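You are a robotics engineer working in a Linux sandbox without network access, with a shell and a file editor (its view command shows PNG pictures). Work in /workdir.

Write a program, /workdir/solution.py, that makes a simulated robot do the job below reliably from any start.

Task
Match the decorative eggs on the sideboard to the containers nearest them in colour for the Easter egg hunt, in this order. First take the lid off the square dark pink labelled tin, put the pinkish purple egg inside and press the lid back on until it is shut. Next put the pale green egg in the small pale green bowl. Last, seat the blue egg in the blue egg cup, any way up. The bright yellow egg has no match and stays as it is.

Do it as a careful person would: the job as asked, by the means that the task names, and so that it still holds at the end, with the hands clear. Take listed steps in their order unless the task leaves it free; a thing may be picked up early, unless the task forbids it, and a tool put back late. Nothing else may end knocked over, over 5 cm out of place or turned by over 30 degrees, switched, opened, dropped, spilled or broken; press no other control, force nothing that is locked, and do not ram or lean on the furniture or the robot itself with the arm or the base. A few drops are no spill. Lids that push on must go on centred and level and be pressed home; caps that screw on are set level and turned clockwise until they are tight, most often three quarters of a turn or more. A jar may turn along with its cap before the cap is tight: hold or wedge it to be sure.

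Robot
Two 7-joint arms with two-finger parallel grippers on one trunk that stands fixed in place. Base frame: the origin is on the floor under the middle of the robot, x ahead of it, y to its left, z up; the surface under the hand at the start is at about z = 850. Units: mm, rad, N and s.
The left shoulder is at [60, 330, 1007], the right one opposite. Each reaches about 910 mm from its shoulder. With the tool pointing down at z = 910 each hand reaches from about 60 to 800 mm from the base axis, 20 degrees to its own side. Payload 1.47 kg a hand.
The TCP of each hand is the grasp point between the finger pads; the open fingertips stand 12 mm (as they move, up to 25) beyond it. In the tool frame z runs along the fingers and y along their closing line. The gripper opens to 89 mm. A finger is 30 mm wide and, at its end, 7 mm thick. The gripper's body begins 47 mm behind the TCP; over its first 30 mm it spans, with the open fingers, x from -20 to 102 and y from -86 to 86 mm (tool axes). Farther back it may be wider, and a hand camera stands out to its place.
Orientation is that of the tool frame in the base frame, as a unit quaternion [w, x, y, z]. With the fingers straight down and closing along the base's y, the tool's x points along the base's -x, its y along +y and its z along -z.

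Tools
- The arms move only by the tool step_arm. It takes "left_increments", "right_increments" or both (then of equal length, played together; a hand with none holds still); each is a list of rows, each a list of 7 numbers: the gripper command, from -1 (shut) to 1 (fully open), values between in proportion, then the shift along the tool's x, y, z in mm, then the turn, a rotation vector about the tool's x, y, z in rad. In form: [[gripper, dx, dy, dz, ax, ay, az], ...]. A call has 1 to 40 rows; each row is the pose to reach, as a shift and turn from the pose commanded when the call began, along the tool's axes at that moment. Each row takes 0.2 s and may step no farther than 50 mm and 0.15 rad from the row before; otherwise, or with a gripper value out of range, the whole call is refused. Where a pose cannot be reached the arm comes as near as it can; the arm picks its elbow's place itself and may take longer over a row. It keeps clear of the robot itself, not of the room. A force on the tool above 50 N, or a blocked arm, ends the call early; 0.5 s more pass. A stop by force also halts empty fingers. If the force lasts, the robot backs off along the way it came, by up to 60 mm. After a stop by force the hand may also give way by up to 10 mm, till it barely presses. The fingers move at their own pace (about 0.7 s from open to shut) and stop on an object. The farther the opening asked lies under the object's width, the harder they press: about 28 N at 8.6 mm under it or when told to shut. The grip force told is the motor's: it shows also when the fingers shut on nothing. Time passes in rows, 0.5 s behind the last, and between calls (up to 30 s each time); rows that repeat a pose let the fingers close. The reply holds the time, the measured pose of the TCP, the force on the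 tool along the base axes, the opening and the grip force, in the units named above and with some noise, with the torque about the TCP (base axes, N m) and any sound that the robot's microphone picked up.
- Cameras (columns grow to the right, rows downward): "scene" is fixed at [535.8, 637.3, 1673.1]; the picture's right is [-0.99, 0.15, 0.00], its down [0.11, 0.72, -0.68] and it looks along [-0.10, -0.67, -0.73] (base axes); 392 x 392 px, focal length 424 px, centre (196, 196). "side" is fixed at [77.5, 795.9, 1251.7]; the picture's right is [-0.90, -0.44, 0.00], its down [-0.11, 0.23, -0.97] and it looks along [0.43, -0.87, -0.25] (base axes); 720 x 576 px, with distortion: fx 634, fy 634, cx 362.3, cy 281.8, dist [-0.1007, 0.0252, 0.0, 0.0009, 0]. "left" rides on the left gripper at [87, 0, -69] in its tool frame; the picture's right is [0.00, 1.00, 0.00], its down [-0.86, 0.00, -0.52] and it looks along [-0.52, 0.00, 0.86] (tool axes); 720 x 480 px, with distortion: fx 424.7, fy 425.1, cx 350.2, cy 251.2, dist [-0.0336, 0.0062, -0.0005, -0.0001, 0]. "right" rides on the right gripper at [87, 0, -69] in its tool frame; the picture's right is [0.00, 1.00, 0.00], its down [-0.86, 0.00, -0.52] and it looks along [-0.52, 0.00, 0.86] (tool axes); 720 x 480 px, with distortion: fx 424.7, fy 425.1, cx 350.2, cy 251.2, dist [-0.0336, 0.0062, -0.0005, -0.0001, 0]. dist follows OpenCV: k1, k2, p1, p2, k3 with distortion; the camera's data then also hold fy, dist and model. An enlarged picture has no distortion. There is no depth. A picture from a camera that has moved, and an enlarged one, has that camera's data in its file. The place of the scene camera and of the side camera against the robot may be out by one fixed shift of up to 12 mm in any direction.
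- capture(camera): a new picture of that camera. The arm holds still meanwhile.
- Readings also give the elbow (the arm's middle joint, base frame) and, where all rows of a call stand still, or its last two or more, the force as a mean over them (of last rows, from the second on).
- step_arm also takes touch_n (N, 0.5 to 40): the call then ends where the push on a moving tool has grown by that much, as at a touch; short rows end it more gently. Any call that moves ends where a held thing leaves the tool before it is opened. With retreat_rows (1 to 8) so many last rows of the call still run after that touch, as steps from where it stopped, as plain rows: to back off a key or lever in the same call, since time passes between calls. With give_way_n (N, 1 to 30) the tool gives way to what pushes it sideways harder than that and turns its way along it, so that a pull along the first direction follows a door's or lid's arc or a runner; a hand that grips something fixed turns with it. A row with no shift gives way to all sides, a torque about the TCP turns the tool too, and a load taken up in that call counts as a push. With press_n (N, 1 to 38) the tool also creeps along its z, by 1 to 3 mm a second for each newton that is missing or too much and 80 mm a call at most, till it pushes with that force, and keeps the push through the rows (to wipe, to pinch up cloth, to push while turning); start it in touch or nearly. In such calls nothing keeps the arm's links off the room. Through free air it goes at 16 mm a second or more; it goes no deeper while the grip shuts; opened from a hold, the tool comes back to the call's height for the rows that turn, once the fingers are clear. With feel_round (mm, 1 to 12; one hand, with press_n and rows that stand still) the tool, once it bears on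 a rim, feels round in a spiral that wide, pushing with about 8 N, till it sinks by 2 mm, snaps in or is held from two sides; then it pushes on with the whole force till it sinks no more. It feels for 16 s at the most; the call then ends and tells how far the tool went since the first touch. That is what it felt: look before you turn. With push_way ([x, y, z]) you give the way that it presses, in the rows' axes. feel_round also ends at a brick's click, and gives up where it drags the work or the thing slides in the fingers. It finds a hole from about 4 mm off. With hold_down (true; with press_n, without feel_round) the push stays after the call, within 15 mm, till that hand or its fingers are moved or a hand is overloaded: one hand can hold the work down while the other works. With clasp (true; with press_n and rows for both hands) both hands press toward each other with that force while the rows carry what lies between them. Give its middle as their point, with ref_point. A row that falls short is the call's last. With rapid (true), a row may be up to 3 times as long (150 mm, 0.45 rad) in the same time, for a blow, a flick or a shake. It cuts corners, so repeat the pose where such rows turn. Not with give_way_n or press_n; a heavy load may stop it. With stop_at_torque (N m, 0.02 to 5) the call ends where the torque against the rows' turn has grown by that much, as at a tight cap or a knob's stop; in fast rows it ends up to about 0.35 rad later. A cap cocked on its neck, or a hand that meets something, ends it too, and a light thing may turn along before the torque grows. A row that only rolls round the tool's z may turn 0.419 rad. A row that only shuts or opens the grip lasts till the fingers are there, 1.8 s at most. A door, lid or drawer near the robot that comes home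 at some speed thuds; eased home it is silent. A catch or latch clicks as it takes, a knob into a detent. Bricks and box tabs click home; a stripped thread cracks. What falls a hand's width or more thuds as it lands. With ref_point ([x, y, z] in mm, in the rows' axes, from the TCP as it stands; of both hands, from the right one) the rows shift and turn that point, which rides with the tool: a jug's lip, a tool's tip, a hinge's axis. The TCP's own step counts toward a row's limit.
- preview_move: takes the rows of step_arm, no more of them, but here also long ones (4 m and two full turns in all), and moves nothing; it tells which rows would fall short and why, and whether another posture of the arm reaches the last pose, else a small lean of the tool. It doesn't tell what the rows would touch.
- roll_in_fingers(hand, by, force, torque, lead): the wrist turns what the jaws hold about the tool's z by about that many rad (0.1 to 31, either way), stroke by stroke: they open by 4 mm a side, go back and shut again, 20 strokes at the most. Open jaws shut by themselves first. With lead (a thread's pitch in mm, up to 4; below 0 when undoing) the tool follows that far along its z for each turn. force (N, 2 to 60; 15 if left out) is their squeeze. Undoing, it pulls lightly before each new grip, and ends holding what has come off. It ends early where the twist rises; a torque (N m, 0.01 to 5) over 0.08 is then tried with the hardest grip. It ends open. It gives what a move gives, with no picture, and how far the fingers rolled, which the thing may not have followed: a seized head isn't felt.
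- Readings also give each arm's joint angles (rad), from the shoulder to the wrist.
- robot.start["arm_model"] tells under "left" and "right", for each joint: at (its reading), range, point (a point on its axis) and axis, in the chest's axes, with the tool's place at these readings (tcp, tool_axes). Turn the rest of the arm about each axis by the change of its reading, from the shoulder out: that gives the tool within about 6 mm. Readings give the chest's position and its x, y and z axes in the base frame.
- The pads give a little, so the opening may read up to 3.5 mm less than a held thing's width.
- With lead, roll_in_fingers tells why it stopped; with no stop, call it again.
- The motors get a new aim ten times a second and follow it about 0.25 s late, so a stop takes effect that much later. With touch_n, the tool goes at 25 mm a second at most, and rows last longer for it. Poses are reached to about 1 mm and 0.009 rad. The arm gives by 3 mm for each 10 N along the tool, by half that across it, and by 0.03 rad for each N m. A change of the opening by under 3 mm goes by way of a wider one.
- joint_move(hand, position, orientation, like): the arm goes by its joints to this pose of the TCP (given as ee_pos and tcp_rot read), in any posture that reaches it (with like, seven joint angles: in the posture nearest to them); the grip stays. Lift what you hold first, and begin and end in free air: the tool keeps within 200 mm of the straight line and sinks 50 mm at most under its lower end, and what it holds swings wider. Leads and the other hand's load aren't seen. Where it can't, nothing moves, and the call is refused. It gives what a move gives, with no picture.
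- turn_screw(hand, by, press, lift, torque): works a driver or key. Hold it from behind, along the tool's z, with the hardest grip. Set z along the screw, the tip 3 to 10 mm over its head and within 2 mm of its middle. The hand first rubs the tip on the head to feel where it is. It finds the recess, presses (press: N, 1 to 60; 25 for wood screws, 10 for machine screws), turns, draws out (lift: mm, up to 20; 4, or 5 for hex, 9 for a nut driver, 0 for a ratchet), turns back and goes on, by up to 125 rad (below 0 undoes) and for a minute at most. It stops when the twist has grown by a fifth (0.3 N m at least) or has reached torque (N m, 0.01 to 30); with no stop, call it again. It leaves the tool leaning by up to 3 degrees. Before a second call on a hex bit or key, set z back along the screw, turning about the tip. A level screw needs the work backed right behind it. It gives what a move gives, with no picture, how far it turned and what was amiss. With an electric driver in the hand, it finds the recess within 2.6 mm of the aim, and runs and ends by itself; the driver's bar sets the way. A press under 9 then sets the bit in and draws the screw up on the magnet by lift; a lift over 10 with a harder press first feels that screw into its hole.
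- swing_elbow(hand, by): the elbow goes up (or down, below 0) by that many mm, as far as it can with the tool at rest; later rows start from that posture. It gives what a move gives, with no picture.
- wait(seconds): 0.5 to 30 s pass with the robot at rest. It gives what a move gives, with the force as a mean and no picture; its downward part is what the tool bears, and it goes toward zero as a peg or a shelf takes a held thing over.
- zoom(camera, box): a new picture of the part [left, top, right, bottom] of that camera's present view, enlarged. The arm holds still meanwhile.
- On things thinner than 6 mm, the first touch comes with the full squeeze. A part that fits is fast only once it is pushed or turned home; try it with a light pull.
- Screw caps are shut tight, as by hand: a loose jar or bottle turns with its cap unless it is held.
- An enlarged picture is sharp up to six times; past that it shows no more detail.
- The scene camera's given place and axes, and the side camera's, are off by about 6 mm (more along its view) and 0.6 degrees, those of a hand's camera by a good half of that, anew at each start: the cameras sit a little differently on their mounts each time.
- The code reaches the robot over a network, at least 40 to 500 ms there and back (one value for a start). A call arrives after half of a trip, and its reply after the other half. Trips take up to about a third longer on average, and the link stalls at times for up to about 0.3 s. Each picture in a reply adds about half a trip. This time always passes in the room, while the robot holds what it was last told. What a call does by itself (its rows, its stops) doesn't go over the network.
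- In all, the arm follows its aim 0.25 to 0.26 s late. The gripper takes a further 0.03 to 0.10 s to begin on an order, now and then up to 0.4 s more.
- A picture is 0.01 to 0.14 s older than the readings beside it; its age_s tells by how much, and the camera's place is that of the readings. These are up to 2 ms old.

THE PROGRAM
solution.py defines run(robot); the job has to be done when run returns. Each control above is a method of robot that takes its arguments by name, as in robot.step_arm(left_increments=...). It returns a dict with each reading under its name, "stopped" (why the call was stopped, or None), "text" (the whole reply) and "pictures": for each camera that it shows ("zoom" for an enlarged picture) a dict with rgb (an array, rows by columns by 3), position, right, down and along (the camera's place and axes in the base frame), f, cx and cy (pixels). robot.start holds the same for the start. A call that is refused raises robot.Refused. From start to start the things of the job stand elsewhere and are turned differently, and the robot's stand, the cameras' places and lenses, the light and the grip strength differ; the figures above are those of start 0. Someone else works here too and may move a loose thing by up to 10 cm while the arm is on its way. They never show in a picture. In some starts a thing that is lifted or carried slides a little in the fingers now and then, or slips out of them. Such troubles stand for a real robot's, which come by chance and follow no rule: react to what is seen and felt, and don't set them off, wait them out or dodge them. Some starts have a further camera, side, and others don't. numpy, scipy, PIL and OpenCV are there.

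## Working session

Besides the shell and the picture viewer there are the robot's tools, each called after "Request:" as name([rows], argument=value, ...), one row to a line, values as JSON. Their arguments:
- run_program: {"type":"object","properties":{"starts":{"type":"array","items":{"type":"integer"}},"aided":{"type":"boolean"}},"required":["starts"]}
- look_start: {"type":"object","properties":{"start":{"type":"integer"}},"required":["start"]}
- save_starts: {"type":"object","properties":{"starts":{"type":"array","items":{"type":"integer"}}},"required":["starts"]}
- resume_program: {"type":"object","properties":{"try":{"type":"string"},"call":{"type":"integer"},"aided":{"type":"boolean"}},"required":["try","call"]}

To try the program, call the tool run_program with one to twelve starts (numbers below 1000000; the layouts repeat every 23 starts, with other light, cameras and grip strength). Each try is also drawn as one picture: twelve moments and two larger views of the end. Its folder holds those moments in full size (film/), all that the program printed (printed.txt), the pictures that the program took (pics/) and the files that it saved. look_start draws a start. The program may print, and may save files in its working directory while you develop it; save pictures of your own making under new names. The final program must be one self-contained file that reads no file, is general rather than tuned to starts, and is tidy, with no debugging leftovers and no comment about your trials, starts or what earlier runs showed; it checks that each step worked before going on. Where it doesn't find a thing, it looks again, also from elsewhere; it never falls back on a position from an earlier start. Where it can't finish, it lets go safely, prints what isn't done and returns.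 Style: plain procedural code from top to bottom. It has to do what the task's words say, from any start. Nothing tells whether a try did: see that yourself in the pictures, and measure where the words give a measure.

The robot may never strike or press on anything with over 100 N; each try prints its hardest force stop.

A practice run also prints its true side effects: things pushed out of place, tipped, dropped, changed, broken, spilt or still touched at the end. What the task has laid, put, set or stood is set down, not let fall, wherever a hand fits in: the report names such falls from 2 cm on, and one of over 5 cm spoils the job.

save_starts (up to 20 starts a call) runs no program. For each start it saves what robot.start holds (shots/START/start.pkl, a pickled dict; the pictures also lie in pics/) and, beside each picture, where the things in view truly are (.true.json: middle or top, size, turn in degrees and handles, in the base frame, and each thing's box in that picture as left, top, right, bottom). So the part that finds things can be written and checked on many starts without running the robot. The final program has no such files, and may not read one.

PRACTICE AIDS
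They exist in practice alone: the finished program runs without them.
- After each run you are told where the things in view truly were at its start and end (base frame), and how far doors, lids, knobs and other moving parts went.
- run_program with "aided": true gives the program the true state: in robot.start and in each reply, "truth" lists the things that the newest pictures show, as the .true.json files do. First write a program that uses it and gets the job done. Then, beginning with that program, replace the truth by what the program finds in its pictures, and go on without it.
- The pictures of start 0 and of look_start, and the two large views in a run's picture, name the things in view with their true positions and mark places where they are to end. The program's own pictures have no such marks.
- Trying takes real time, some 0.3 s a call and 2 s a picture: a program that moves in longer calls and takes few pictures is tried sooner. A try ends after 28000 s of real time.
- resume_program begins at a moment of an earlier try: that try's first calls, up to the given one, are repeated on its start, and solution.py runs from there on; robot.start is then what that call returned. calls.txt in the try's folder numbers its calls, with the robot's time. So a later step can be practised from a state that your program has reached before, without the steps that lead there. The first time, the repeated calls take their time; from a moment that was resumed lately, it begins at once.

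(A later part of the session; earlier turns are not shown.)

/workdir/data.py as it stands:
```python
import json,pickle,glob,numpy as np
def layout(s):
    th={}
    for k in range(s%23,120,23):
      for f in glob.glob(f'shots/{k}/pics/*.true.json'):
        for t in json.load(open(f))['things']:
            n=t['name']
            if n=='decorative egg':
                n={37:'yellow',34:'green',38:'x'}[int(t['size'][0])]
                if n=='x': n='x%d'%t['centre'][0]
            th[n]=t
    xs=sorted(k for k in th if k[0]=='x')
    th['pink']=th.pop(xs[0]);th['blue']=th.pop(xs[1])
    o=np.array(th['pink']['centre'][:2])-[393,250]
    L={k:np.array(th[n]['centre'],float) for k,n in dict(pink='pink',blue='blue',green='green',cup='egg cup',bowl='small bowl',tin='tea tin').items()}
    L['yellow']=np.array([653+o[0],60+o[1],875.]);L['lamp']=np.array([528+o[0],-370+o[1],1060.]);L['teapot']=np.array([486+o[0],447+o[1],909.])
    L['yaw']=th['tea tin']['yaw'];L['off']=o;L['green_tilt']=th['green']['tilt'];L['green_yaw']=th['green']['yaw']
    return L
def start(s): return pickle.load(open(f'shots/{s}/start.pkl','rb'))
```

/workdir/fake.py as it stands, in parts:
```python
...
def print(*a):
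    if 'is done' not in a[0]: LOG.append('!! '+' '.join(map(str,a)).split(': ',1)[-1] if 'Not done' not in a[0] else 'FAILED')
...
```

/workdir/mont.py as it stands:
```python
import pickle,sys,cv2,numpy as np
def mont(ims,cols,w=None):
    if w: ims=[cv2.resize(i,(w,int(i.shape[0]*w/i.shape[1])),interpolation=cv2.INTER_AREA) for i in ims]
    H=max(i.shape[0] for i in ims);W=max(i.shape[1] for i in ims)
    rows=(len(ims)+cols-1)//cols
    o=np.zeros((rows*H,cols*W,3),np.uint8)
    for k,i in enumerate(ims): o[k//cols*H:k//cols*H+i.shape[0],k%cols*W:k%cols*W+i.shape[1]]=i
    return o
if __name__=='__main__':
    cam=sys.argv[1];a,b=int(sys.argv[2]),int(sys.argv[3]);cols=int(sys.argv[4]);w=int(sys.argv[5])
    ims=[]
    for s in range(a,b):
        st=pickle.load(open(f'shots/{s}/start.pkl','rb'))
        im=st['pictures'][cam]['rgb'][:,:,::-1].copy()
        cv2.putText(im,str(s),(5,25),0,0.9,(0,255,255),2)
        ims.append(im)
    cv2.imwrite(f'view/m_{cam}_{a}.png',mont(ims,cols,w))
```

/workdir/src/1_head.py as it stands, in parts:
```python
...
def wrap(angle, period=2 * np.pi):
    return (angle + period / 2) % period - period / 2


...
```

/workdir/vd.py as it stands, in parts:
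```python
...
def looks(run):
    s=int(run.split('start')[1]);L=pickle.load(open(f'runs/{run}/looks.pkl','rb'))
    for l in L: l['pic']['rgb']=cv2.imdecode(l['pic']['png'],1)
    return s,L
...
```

```bash
cd /workdir && cat vd.py && cat t_shape.py && cat build.sh
```

```text
"""vision dev helpers"""
import pickle,sys,time,os,glob
exec(''.join(open('src/'+f).read() for f in('1_head.py','2_vision.py','3_motion.py','4_task.py')))
from data import *
from mont import mont
np.set_printoptions(precision=2,suppress=True,linewidth=190)
def truth_things(s):
    L=layout(s);T={}
    for n in('lamp','teapot','bowl','cup'): T[n]=np.array([*L[n][:2],850,0,0.])
    T['shut tin']=np.array([*L['tin'][:2],850,np.radians(L['yaw']),0])
    for n in('pink','blue'): T[n]=np.array([L[n][0],L[n][1]-3.5,868,np.pi/2,np.pi/2])
    T['yellow']=np.array([*L['yellow'][:2],871.5,0,0])
    T['green']=np.array([*L['green'][:2],869,0,0]) if L['green'][2]>870 else np.array([*L['green'][:2],866,np.radians(L['green_yaw']-90),np.pi/2])
    return T,748+L['off'][0]
if os.path.exists('tt.pkl'): TT=pickle.load(open('tt.pkl','rb'))
else: TT=[truth_things(s) for s in range(23)];pickle.dump(TT,open('tt.pkl','wb'))
CA={};MO=pickle.load(open('mo.pkl','rb')) if os.path.exists('mo.pkl') else {}
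def setup(s):
    st=start(s);things.clear();link.clear();link.update(readings=st)
    for hand in HANDS:
        model={k:np.array(v,float) for k,v in st['arm_model'][hand].items()}
        model['chest']=np.array(st['chest position'],float)
        chain=np.vstack([model['point'][:1],model['point'],model['tcp']])
        model['sense']=np.sign(((chain[2:]-chain[:-2])*model['axis']).sum(1))
        if (s,hand) not in MO: MO[s,hand]=fit_mount(st['pictures'][hand],88.6)[0]
        arms[hand]={'model':model,'opening':88.6,'command':1.,'load':None,'aim':tool_pose(hand),'mount':MO[s,hand],'cast':colour_cast(st['pictures'][hand]['rgb']),'way out':[]};CA[s,hand]=arms[hand]['cast']
    return st
def looks(run):
    s=int(run.split('start')[1]);L=pickle.load(open(f'runs/{run}/looks.pkl','rb'))
    for l in L: l['pic']['rgb']=cv2.imdecode(l['pic']['png'],1)
    return s,L
def enter(s,l):
    link.update(l['link']);link['readings']=l['readings']
    for h in HANDS:
        m=l['arms'][h].get('mount',MO.get((s,h)));arms[h]=dict(l['arms'][h]);arms[h]['mount']=m;arms[h].setdefault('cast',CA[s,h])
    things.clear();things.update({n:p.copy() for n,p in l['things'].items()})
def draw(im,view,pieces,col=(0,255,0),k=1,o=(0,0)):
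    for p in pieces:
        if ((p-view['position'])@view['axes'][2]).min()<20: continue
        h=cv2.convexHull(project(view,p).astype(np.float32))[:,0]
        cv2.polylines(im,[np.round((((h-o)+.5)*k-.5)*16).astype(np.int32)],True,col,1,cv2.LINE_AA,4)
def bgr(view,g=.75): return (255*(view['rgb'][:,:,::-1]/255.)**g).astype(np.uint8).copy()
exec(open('vd.py').read())
from scipy.optimize import minimize
def shapes(p):
    SHAPES['lid']=[np.vstack([square_piece(p['lw'],p['lc'],[p['l0'],p['l1']]),square_piece(p['lw2'],p['lc']-1,[p['l2']])])]
    body=np.vstack([square_piece(p['tw0'],p['tc'],[0]),square_piece(p['tw'],p['tc'],[p['t1']])])
    SHAPES['open tin']=[np.vstack([body,square_piece(p['tw2'],p['tc']-.5,[p['t2']])])]
    SHAPES['shut tin']=[np.vstack([body,SHAPES['lid'][0]+98*UP])]
P=dict(lw=74.5,lc=13,l0=1,l1=16,lw2=72,l2=18,tw0=72,tw=72,tc=12,t1=96,tw2=71,t2=113)
FR=np.array([[4,0,0,0,0,0],[0,4,0,0,0,0],[0,0,0,0,0,.05]])
cases=[]
for run in sys.argv[1:]:
    s,L=looks(run);setup(s)
    for i,l in enumerate(L):
        enter(s,l);T={t['name']:t for t in l['truth']};v=None
        for n,tn in(('shut tin','tea tin'),('open tin','tea tin'),('lid','lid')):
            if tn not in T or n not in things and not(n=='open tin' and 0): continue
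            c=T[tn]['centre'];pose=pose_of(np.array([*c[:2],850,np.radians(T[tn]['yaw']),0]))
            v=v or make_view(l['hand'],l['pic']);hid=v['robot'].copy();a=arms[l['hand']]
            if a['load']: hid|=cover(v,pieces_at(a['load'],(v['tool'][0]+v['tool'][1]@a['hold'][0],v['tool'][1]@a['hold'][1])),4)
            for m,pl in things.items():
                if m!=n and not(m=='pink' and 'tin' in n): hid|=cover(v,pieces_at(m,pose_of(pl)),3)
            d=np.linalg.norm(v['position']-c)
            if outline(v,n,pose,hid)[2]>.4 and d<420: cases.append([run,i,n,v,hid,pose,pose,d])
print(len(cases))
def score(c):
    run,i,n,v,hid,true,pose,d=c
    pts,nr,_=outline(v,n,pose,hid);return edge_profiles(v,project(v,pts),nr,1)[0][:,1:4].mean()
for it in range(4):
    shapes(P)
    for c in cases: c[6]=fit(c[3],c[2],c[6],FR,c[4],(.5,.2,.1) if it==0 else (.2,.1))
    print(np.mean([score(c) for c in cases]))
    for k in P:
        vals=P[k]+np.arange(-2,2.1,.5)*(1 if it<2 else .5);sc=[]
        for x in vals: shapes({**P,k:x});sc.append(np.mean([score(c) for c in cases]))
        P[k]=float(vals[np.argmax(sc)])
    print(P)
shapes(P)
for c in cases:
    c[6]=fit(c[3],c[2],c[5],FR,c[4],(1,.5,.2,.1))
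    e=c[3]['tool'][1][:,1];d=c[6][0]-c[5][0]
    print(c[0],c[1],c[2],round(c[7]),np.array([d@np.cross(e,UP),d@e]),'%.1f'%np.degrees(Rotation.from_matrix(c[6][1]@c[5][1].T).as_rotvec()[2]),'%.2f'%score(c))
cd /workdir; B="src/1_head.py src/2_vision.py src/3_motion.py src/4_task.py"
case $1 in final) cat $B;; log) cat $B src/8_log.py;; truth) cat $B src/8_log.py src/layouts.txt src/9_truth.py;; esac > solution.py
```

```bash
cd /workdir && cat > t_lid.py <<'E'
exec(open('vd.py').read())
for run in sys.argv[1:]:
    s,L=looks(run);print(run)
    for i,l in enumerate(L):
        T={t['name']:t for t in (l['truth'] or [])}
        for n,tn in(('shut tin','tea tin'),('open tin','tea tin'),('lid','lid')):
            if n in l['seen'] and tn in T:
                p=l['after'][n];c=np.array(T[tn]['centre'])
                print(i,l['hand'][0],l['why'],n,'err',p[:2]-c[:2],'yaw %.1f true %.1f'%(np.degrees(wrap(p[3]-np.radians(T[tn]['yaw']),np.pi/2)),T[tn]['yaw']),c)
        if l['arms'][l['hand']]['load']=='lid' and 'lid' in T: print('   held',T['lid'])
E
python3 t_lid.py 017_start7 017_start1 017_start2; cat runs/017_start7/printed.txt; ls runs/017_start7/pics | head -30
```

```text
017_start7
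1 r overview shut tin err [0.33 1.98] yaw 1.3 true 126.0 [ 455. -215.  906.]
2 r approach shut tin err [ 0.54 -0.  ] yaw 0.8 true 126.0 [ 455. -215.  906.]
3 r pull_lid_off open tin err [0.93 0.09] yaw 0.8 true 126.0 [ 455. -215.  906.]
   held {'name': 'lid', 'centre': [454.0, -212.0, 1022.0], 'size': [82.0, 82.0, 18.0], 'yaw': 127.0, 'tilt': 0, 'foot_top_z': [1013.0, 1031.0]}
4 r lay_down lid err [ 1.37 -0.34] yaw -0.1 true 120.0 [569. -92. 859.]
6 r overview open tin err [1.32 2.42] yaw 1.7 true 126.0 [ 455. -215.  906.]
9 r approach open tin err [-0.11  0.67] yaw 0.8 true 126.0 [ 455. -215.  906.]
9 r approach lid err [-0.89  0.26] yaw 0.2 true 120.0 [569. -92. 859.]
10 r set_egg_in open tin err [-0.08  0.23] yaw -0.2 true 126.0 [ 455. -215.  906.]
11 r set_egg_in open tin err [0.16 0.88] yaw 0.8 true 126.0 [ 455. -215.  906.]
11 r set_egg_in lid err [-1.15  0.1 ] yaw 0.9 true 120.0 [569. -92. 859.]
13 r overview open tin err [1.61 2.59] yaw 2.1 true 126.0 [ 455. -215.  906.]
14 r approach lid err [1.7  0.95] yaw -0.8 true 120.0 [569. -92. 859.]
   held {'name': 'lid', 'centre': [567.0, -89.0, 924.0], 'size': [82.0, 82.0, 18.0], 'yaw': 117.0, 'tilt': 0, 'foot_top_z': [915.0, 933.0]}
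16 r approach open tin err [0.42 1.55] yaw 1.9 true 126.0 [ 455. -215.  906.]
   held {'name': 'lid', 'centre': [457.0, -213.0, 1007.0], 'size': [82.0, 82.0, 18.0], 'yaw': 128.0, 'tilt': 0, 'foot_top_z': [998.0, 1016.0]}
18 r overview open tin err [0.3 1.8] yaw 1.7 true 126.0 [ 455. -215.  906.]
   held {'name': 'lid', 'centre': [457.0, -213.0, 1006.0], 'size': [82.0, 82.0, 18.0], 'yaw': 128.0, 'tilt': 0, 'foot_top_z': [997.0, 1016.0]}
19 r approach open tin err [0.57 1.57] yaw 2.0 true 126.0 [ 455. -215.  906.]
   held {'name': 'lid', 'centre': [456.0, -215.0, 1007.0], 'size': [82.0, 82.0, 18.0], 'yaw': 128.0, 'tilt': 0, 'foot_top_z': [997.0, 1016.0]}
21 r overview open tin err [0.66 1.8 ] yaw 1.3 true 127.0 [ 455. -215.  906.]
   held {'name': 'lid', 'centre': [456.0, -215.0, 1006.0], 'size': [82.0, 82.0, 18.0], 'yaw': 128.0, 'tilt': 0, 'foot_top_z': [997.0, 1015.0]}
22 r approach open tin err [0.5  1.76] yaw 0.7 true 127.0 [ 455. -215.  906.]
   held {'name': 'lid', 'centre': [457.0, -214.0, 1007.0], 'size': [82.0, 82.0, 18.0], 'yaw': 128.0, 'tilt': 0, 'foot_top_z': [998.0, 1016.0]}
24 r overview open tin err [-0.5   0.91] yaw 1.9 true 126.0 [ 456. -214.  906.]
   held {'name': 'lid', 'centre': [457.0, -215.0, 1007.0], 'size': [82.0, 82.0, 18.0], 'yaw': 128.0, 'tilt': 0, 'foot_top_z': [998.0, 1017.0]}
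25 r approach open tin err [-0.45  0.73] yaw 1.8 true 126.0 [ 456. -214.  906.]
   held {'name': 'lid', 'centre': [456.0, -214.0, 1007.0], 'size': [82.0, 82.0, 18.0], 'yaw': 128.0, 'tilt': 0, 'foot_top_z': [998.0, 1017.0]}
27 r overview open tin err [-0.25  0.96] yaw 2.3 true 126.0 [ 456. -214.  906.]
   held {'name': 'lid', 'centre': [454.0, -216.0, 1007.0], 'size': [82.0, 82.0, 18.0], 'yaw': 128.0, 'tilt': 0, 'foot_top_z': [998.0, 1016.0]}
28 r approach open tin err [-0.31  1.07] yaw 1.7 true 126.0 [ 456. -214.  906.]
   held {'name': 'lid', 'centre': [457.0, -215.0, 1007.0], 'size': [82.0, 82.0, 18.0], 'yaw': 128.0, 'tilt': 0, 'foot_top_z': [998.0, 1016.0]}
017_start1
0 l overview shut tin err [ 1.79 -1.62] yaw 0.6 true -179.0 [372. -86. 906.]
1 r overview shut tin err [ 0.12 -0.77] yaw -0.5 true -179.0 [372. -86. 906.]
2 r approach shut tin err [ 1.13 -0.22] yaw 0.8 true -179.0 [372. -86. 906.]
3 r pull_lid_off open tin err [ 1.17 -0.53] yaw 0.0 true -179.0 [372. -86. 906.]
   held {'name': 'lid', 'centre': [372.0, -87.0, 1022.0], 'size': [82.0, 82.0, 18.0], 'yaw': -180.0, 'tilt': 0, 'foot_top_z': [1013.0, 1031.0]}
4 r lay_down lid err [-0.02  0.77] yaw 0.7 true -31.0 [ 376. -238.  859.]
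5 l overview open tin err [ 1.86 -0.18] yaw 1.0 true -179.0 [372. -86. 906.]
6 r overview open tin err [1.54 0.26] yaw -0.8 true -179.0 [372. -86. 906.]
6 r overview lid err [ 2.58 -0.84] yaw -1.2 true -31.0 [ 376. -238.  859.]
9 l approach open tin err [0.35 0.19] yaw 0.4 true -179.0 [372. -86. 906.]
9 l approach lid err [0.59 2.54] yaw -0.5 true -31.0 [ 376. -238.  859.]
10 l set_egg_in open tin err [ 0.25 -0.38] yaw 0.2 true -179.0 [372. -86. 906.]
10 l set_egg_in lid err [0.22 2.13] yaw -0.5 true -31.0 [ 376. -238.  859.]
11 l set_egg_in open tin err [0.78 0.05] yaw 0.4 true -179.0 [372. -86. 906.]
11 l set_egg_in lid err [0.85 2.26] yaw -0.4 true -31.0 [ 376. -238.  859.]
12 l overview open tin err [ 2.14 -0.34] yaw -0.9 true -179.0 [372. -86. 906.]
13 r overview open tin err [ 1.05 -0.09] yaw -0.7 true -179.0 [372. -86. 906.]
13 r overview lid err [ 2.11 -1.67] yaw 0.5 true -31.0 [ 376. -238.  859.]
14 r approach lid err [-0.19  0.67] yaw 0.2 true -31.0 [ 376. -238.  859.]
   held {'name': 'lid', 'centre': [379.0, -240.0, 925.0], 'size': [82.0, 82.0, 18.0], 'yaw': -30.0, 'tilt': 0, 'foot_top_z': [916.0, 935.0]}
16 r approach open tin err [-0.05 -0.01] yaw -0.1 true -179.0 [372. -86. 906.]
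   held {'name': 'lid', 'centre': [374.0, -86.0, 1007.0], 'size': [82.0, 82.0, 18.0], 'yaw': 0.0, 'tilt': 0, 'foot_top_z': [998.0, 1016.0]}
17 r shut_tin shut tin err [-0.14  0.06] yaw 0.2 true -179.0 [372. -85. 906.]
18 l overview shut tin err [ 1.05 -0.94] yaw 1.2 true -179.0 [372. -85. 906.]
19 r overview shut tin err [ 0.08 -0.92] yaw -0.6 true -179.0 [372. -85. 906.]
25 l overview shut tin err [ 1.2  -0.81] yaw 0.2 true -179.0 [372. -85. 906.]
26 r overview shut tin err [ 0.04 -0.57] yaw -0.1 true -179.0 [372. -85. 906.]
32 l overview shut tin err [ 1.39 -1.07] yaw 0.8 true -179.0 [372. -85. 906.]
33 r overview shut tin err [ 0.02 -0.93] yaw 0.2 true -179.0 [372. -85. 906.]
017_start2
0 l overview shut tin err [-3.31  1.54] yaw 0.4 true 112.0 [ 564. -181.  906.]
1 r overview shut tin err [ 0.75 -0.08] yaw 2.4 true 112.0 [ 564. -181.  906.]
2 r approach shut tin err [ 0.68 -1.08] yaw -0.4 true 112.0 [ 564. -181.  906.]
3 r pull_lid_off open tin err [ 0.73 -0.95] yaw -0.2 true 112.0 [ 563. -181.  906.]
   held {'name': 'lid', 'centre': [563.0, -180.0, 1021.0], 'size': [82.0, 82.0, 18.0], 'yaw': 115.0, 'tilt': 0, 'foot_top_z': [1012.0, 1030.0]}
4 r lay_down lid err [ 0.38 -0.1 ] yaw -0.6 true -90.0 [ 414. -242.  859.]
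5 l overview open tin err [-3.04  1.12] yaw -0.7 true 112.0 [ 563. -181.  906.]
5 l overview lid err [-1.58 -0.07] yaw -4.7 true -90.0 [ 414. -242.  859.]
6 r overview open tin err [1.46 0.3 ] yaw 1.1 true 112.0 [ 563. -181.  906.]
6 r overview lid err [-1.5   0.08] yaw 0.2 true -90.0 [ 414. -242.  859.]
9 r approach open tin err [ 1.16 -0.43] yaw -0.7 true 112.0 [ 563. -181.  906.]
10 r set_egg_in open tin err [ 0.86 -0.21] yaw -0.2 true 112.0 [ 563. -181.  906.]
11 r set_egg_in open tin err [ 1.14 -0.46] yaw -0.3 true 112.0 [ 563. -181.  906.]
12 l overview open tin err [-2.72  1.38] yaw -0.9 true 112.0 [ 563. -181.  906.]
12 l overview lid err [-0.19  0.99] yaw -0.4 true -90.0 [ 414. -242.  859.]
13 r overview open tin err [ 1.48 -0.01] yaw 1.1 true 112.0 [ 563. -181.  906.]
13 r overview lid err [-1.78  0.23] yaw -0.3 true -90.0 [ 414. -242.  859.]
14 r approach lid err [ 0.31 -0.46] yaw -0.7 true -90.0 [ 414. -242.  859.]
   held {'name': 'lid', 'centre': [411.0, -240.0, 925.0], 'size': [82.0, 82.0, 18.0], 'yaw': -90.0, 'tilt': 0, 'foot_top_z': [916.0, 934.0]}
16 r approach open tin err [ 1.07 -0.04] yaw 0.7 true 112.0 [ 563. -181.  906.]
   held {'name': 'lid', 'centre': [565.0, -182.0, 1007.0], 'size': [82.0, 82.0, 18.0], 'yaw': -66.0, 'tilt': 0, 'foot_top_z': [998.0, 1016.0]}
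17 r shut_tin shut tin err [ 0.75 -0.  ] yaw 1.1 true 111.0 [ 561. -182.  906.]
18 l overview shut tin err [-2.93  1.15] yaw 1.3 true 111.0 [ 561. -182.  906.]
19 r overview shut tin err [1.09 0.31] yaw 2.8 true 111.0 [ 561. -182.  906.]
20 r approach shut tin err [ 1.16 -0.41] yaw 1.1 true 111.0 [ 561. -182.  906.]
21 r make_room shut tin err [-0.03 -0.2 ] yaw 1.0 true 111.0 [ 544. -214.  906.]
22 l overview shut tin err [ 3.37 -8.2 ] yaw -1.9 true 111.0 [ 544. -214.  906.]
23 r overview shut tin err [-0.17 -0.15] yaw 2.6 true 111.0 [ 544. -214.  906.]
24 l overview shut tin err [ 3.03 -7.99] yaw -1.1 true 111.0 [ 544. -214.  906.]
25 r overview shut tin err [-0.18 -0.16] yaw 2.6 true 111.0 [ 544. -214.  906.]
31 l overview shut tin err [ 1.8  -7.44] yaw -0.6 true 111.0 [ 544. -214.  906.]
32 r overview shut tin err [-0.29 -0.14] yaw 2.4 true 111.0 [ 544. -214.  906.]
37 r overview shut tin err [-0.22  0.04] yaw 2.3 true 111.0 [ 544. -214.  906.]
40 r overview shut tin err [-0.24  0.01] yaw 2.3 true 111.0 [ 544. -214.  906.]
44 l overview shut tin err [ 2.03 -6.23] yaw -0.3 true 111.0 [ 544. -214.  906.]
45 r overview shut tin err [-0.16  0.02] yaw 2.4 true 111.0 [ 544. -214.  906.]
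[196] Trying to press the lid back on: the lid does not go over the rim
[261] Trying to press the lid back on: the lid does not go over the rim
[326] Trying to press the lid back on: the lid does not go over the rim
[391] Trying to press the lid back on: the lid does not go over the rim
[454] Trying to press the lid back on: the lid does not go over the rim
[454] Not done: press the lid back on; put the green egg in the bowl; seat the blue egg in the egg cup
[454] cpu 24 calls 280 taps 170
000_left.json
000_left.png
000_right.json
000_right.png
000_scene.json
000_scene.png
000_side.json
000_side.png
004_left.json
004_left.png
005_right.json
005_right.png
009_right.json
009_right.png
037_right.json
037_right.png
046_right.json
046_right.png
050_left.json
050_left.png
051_right.json
051_right.png
058_right.json
058_right.png
064_right.json
064_right.png
068_right.json
068_right.png
071_right.json
071_right.png
```

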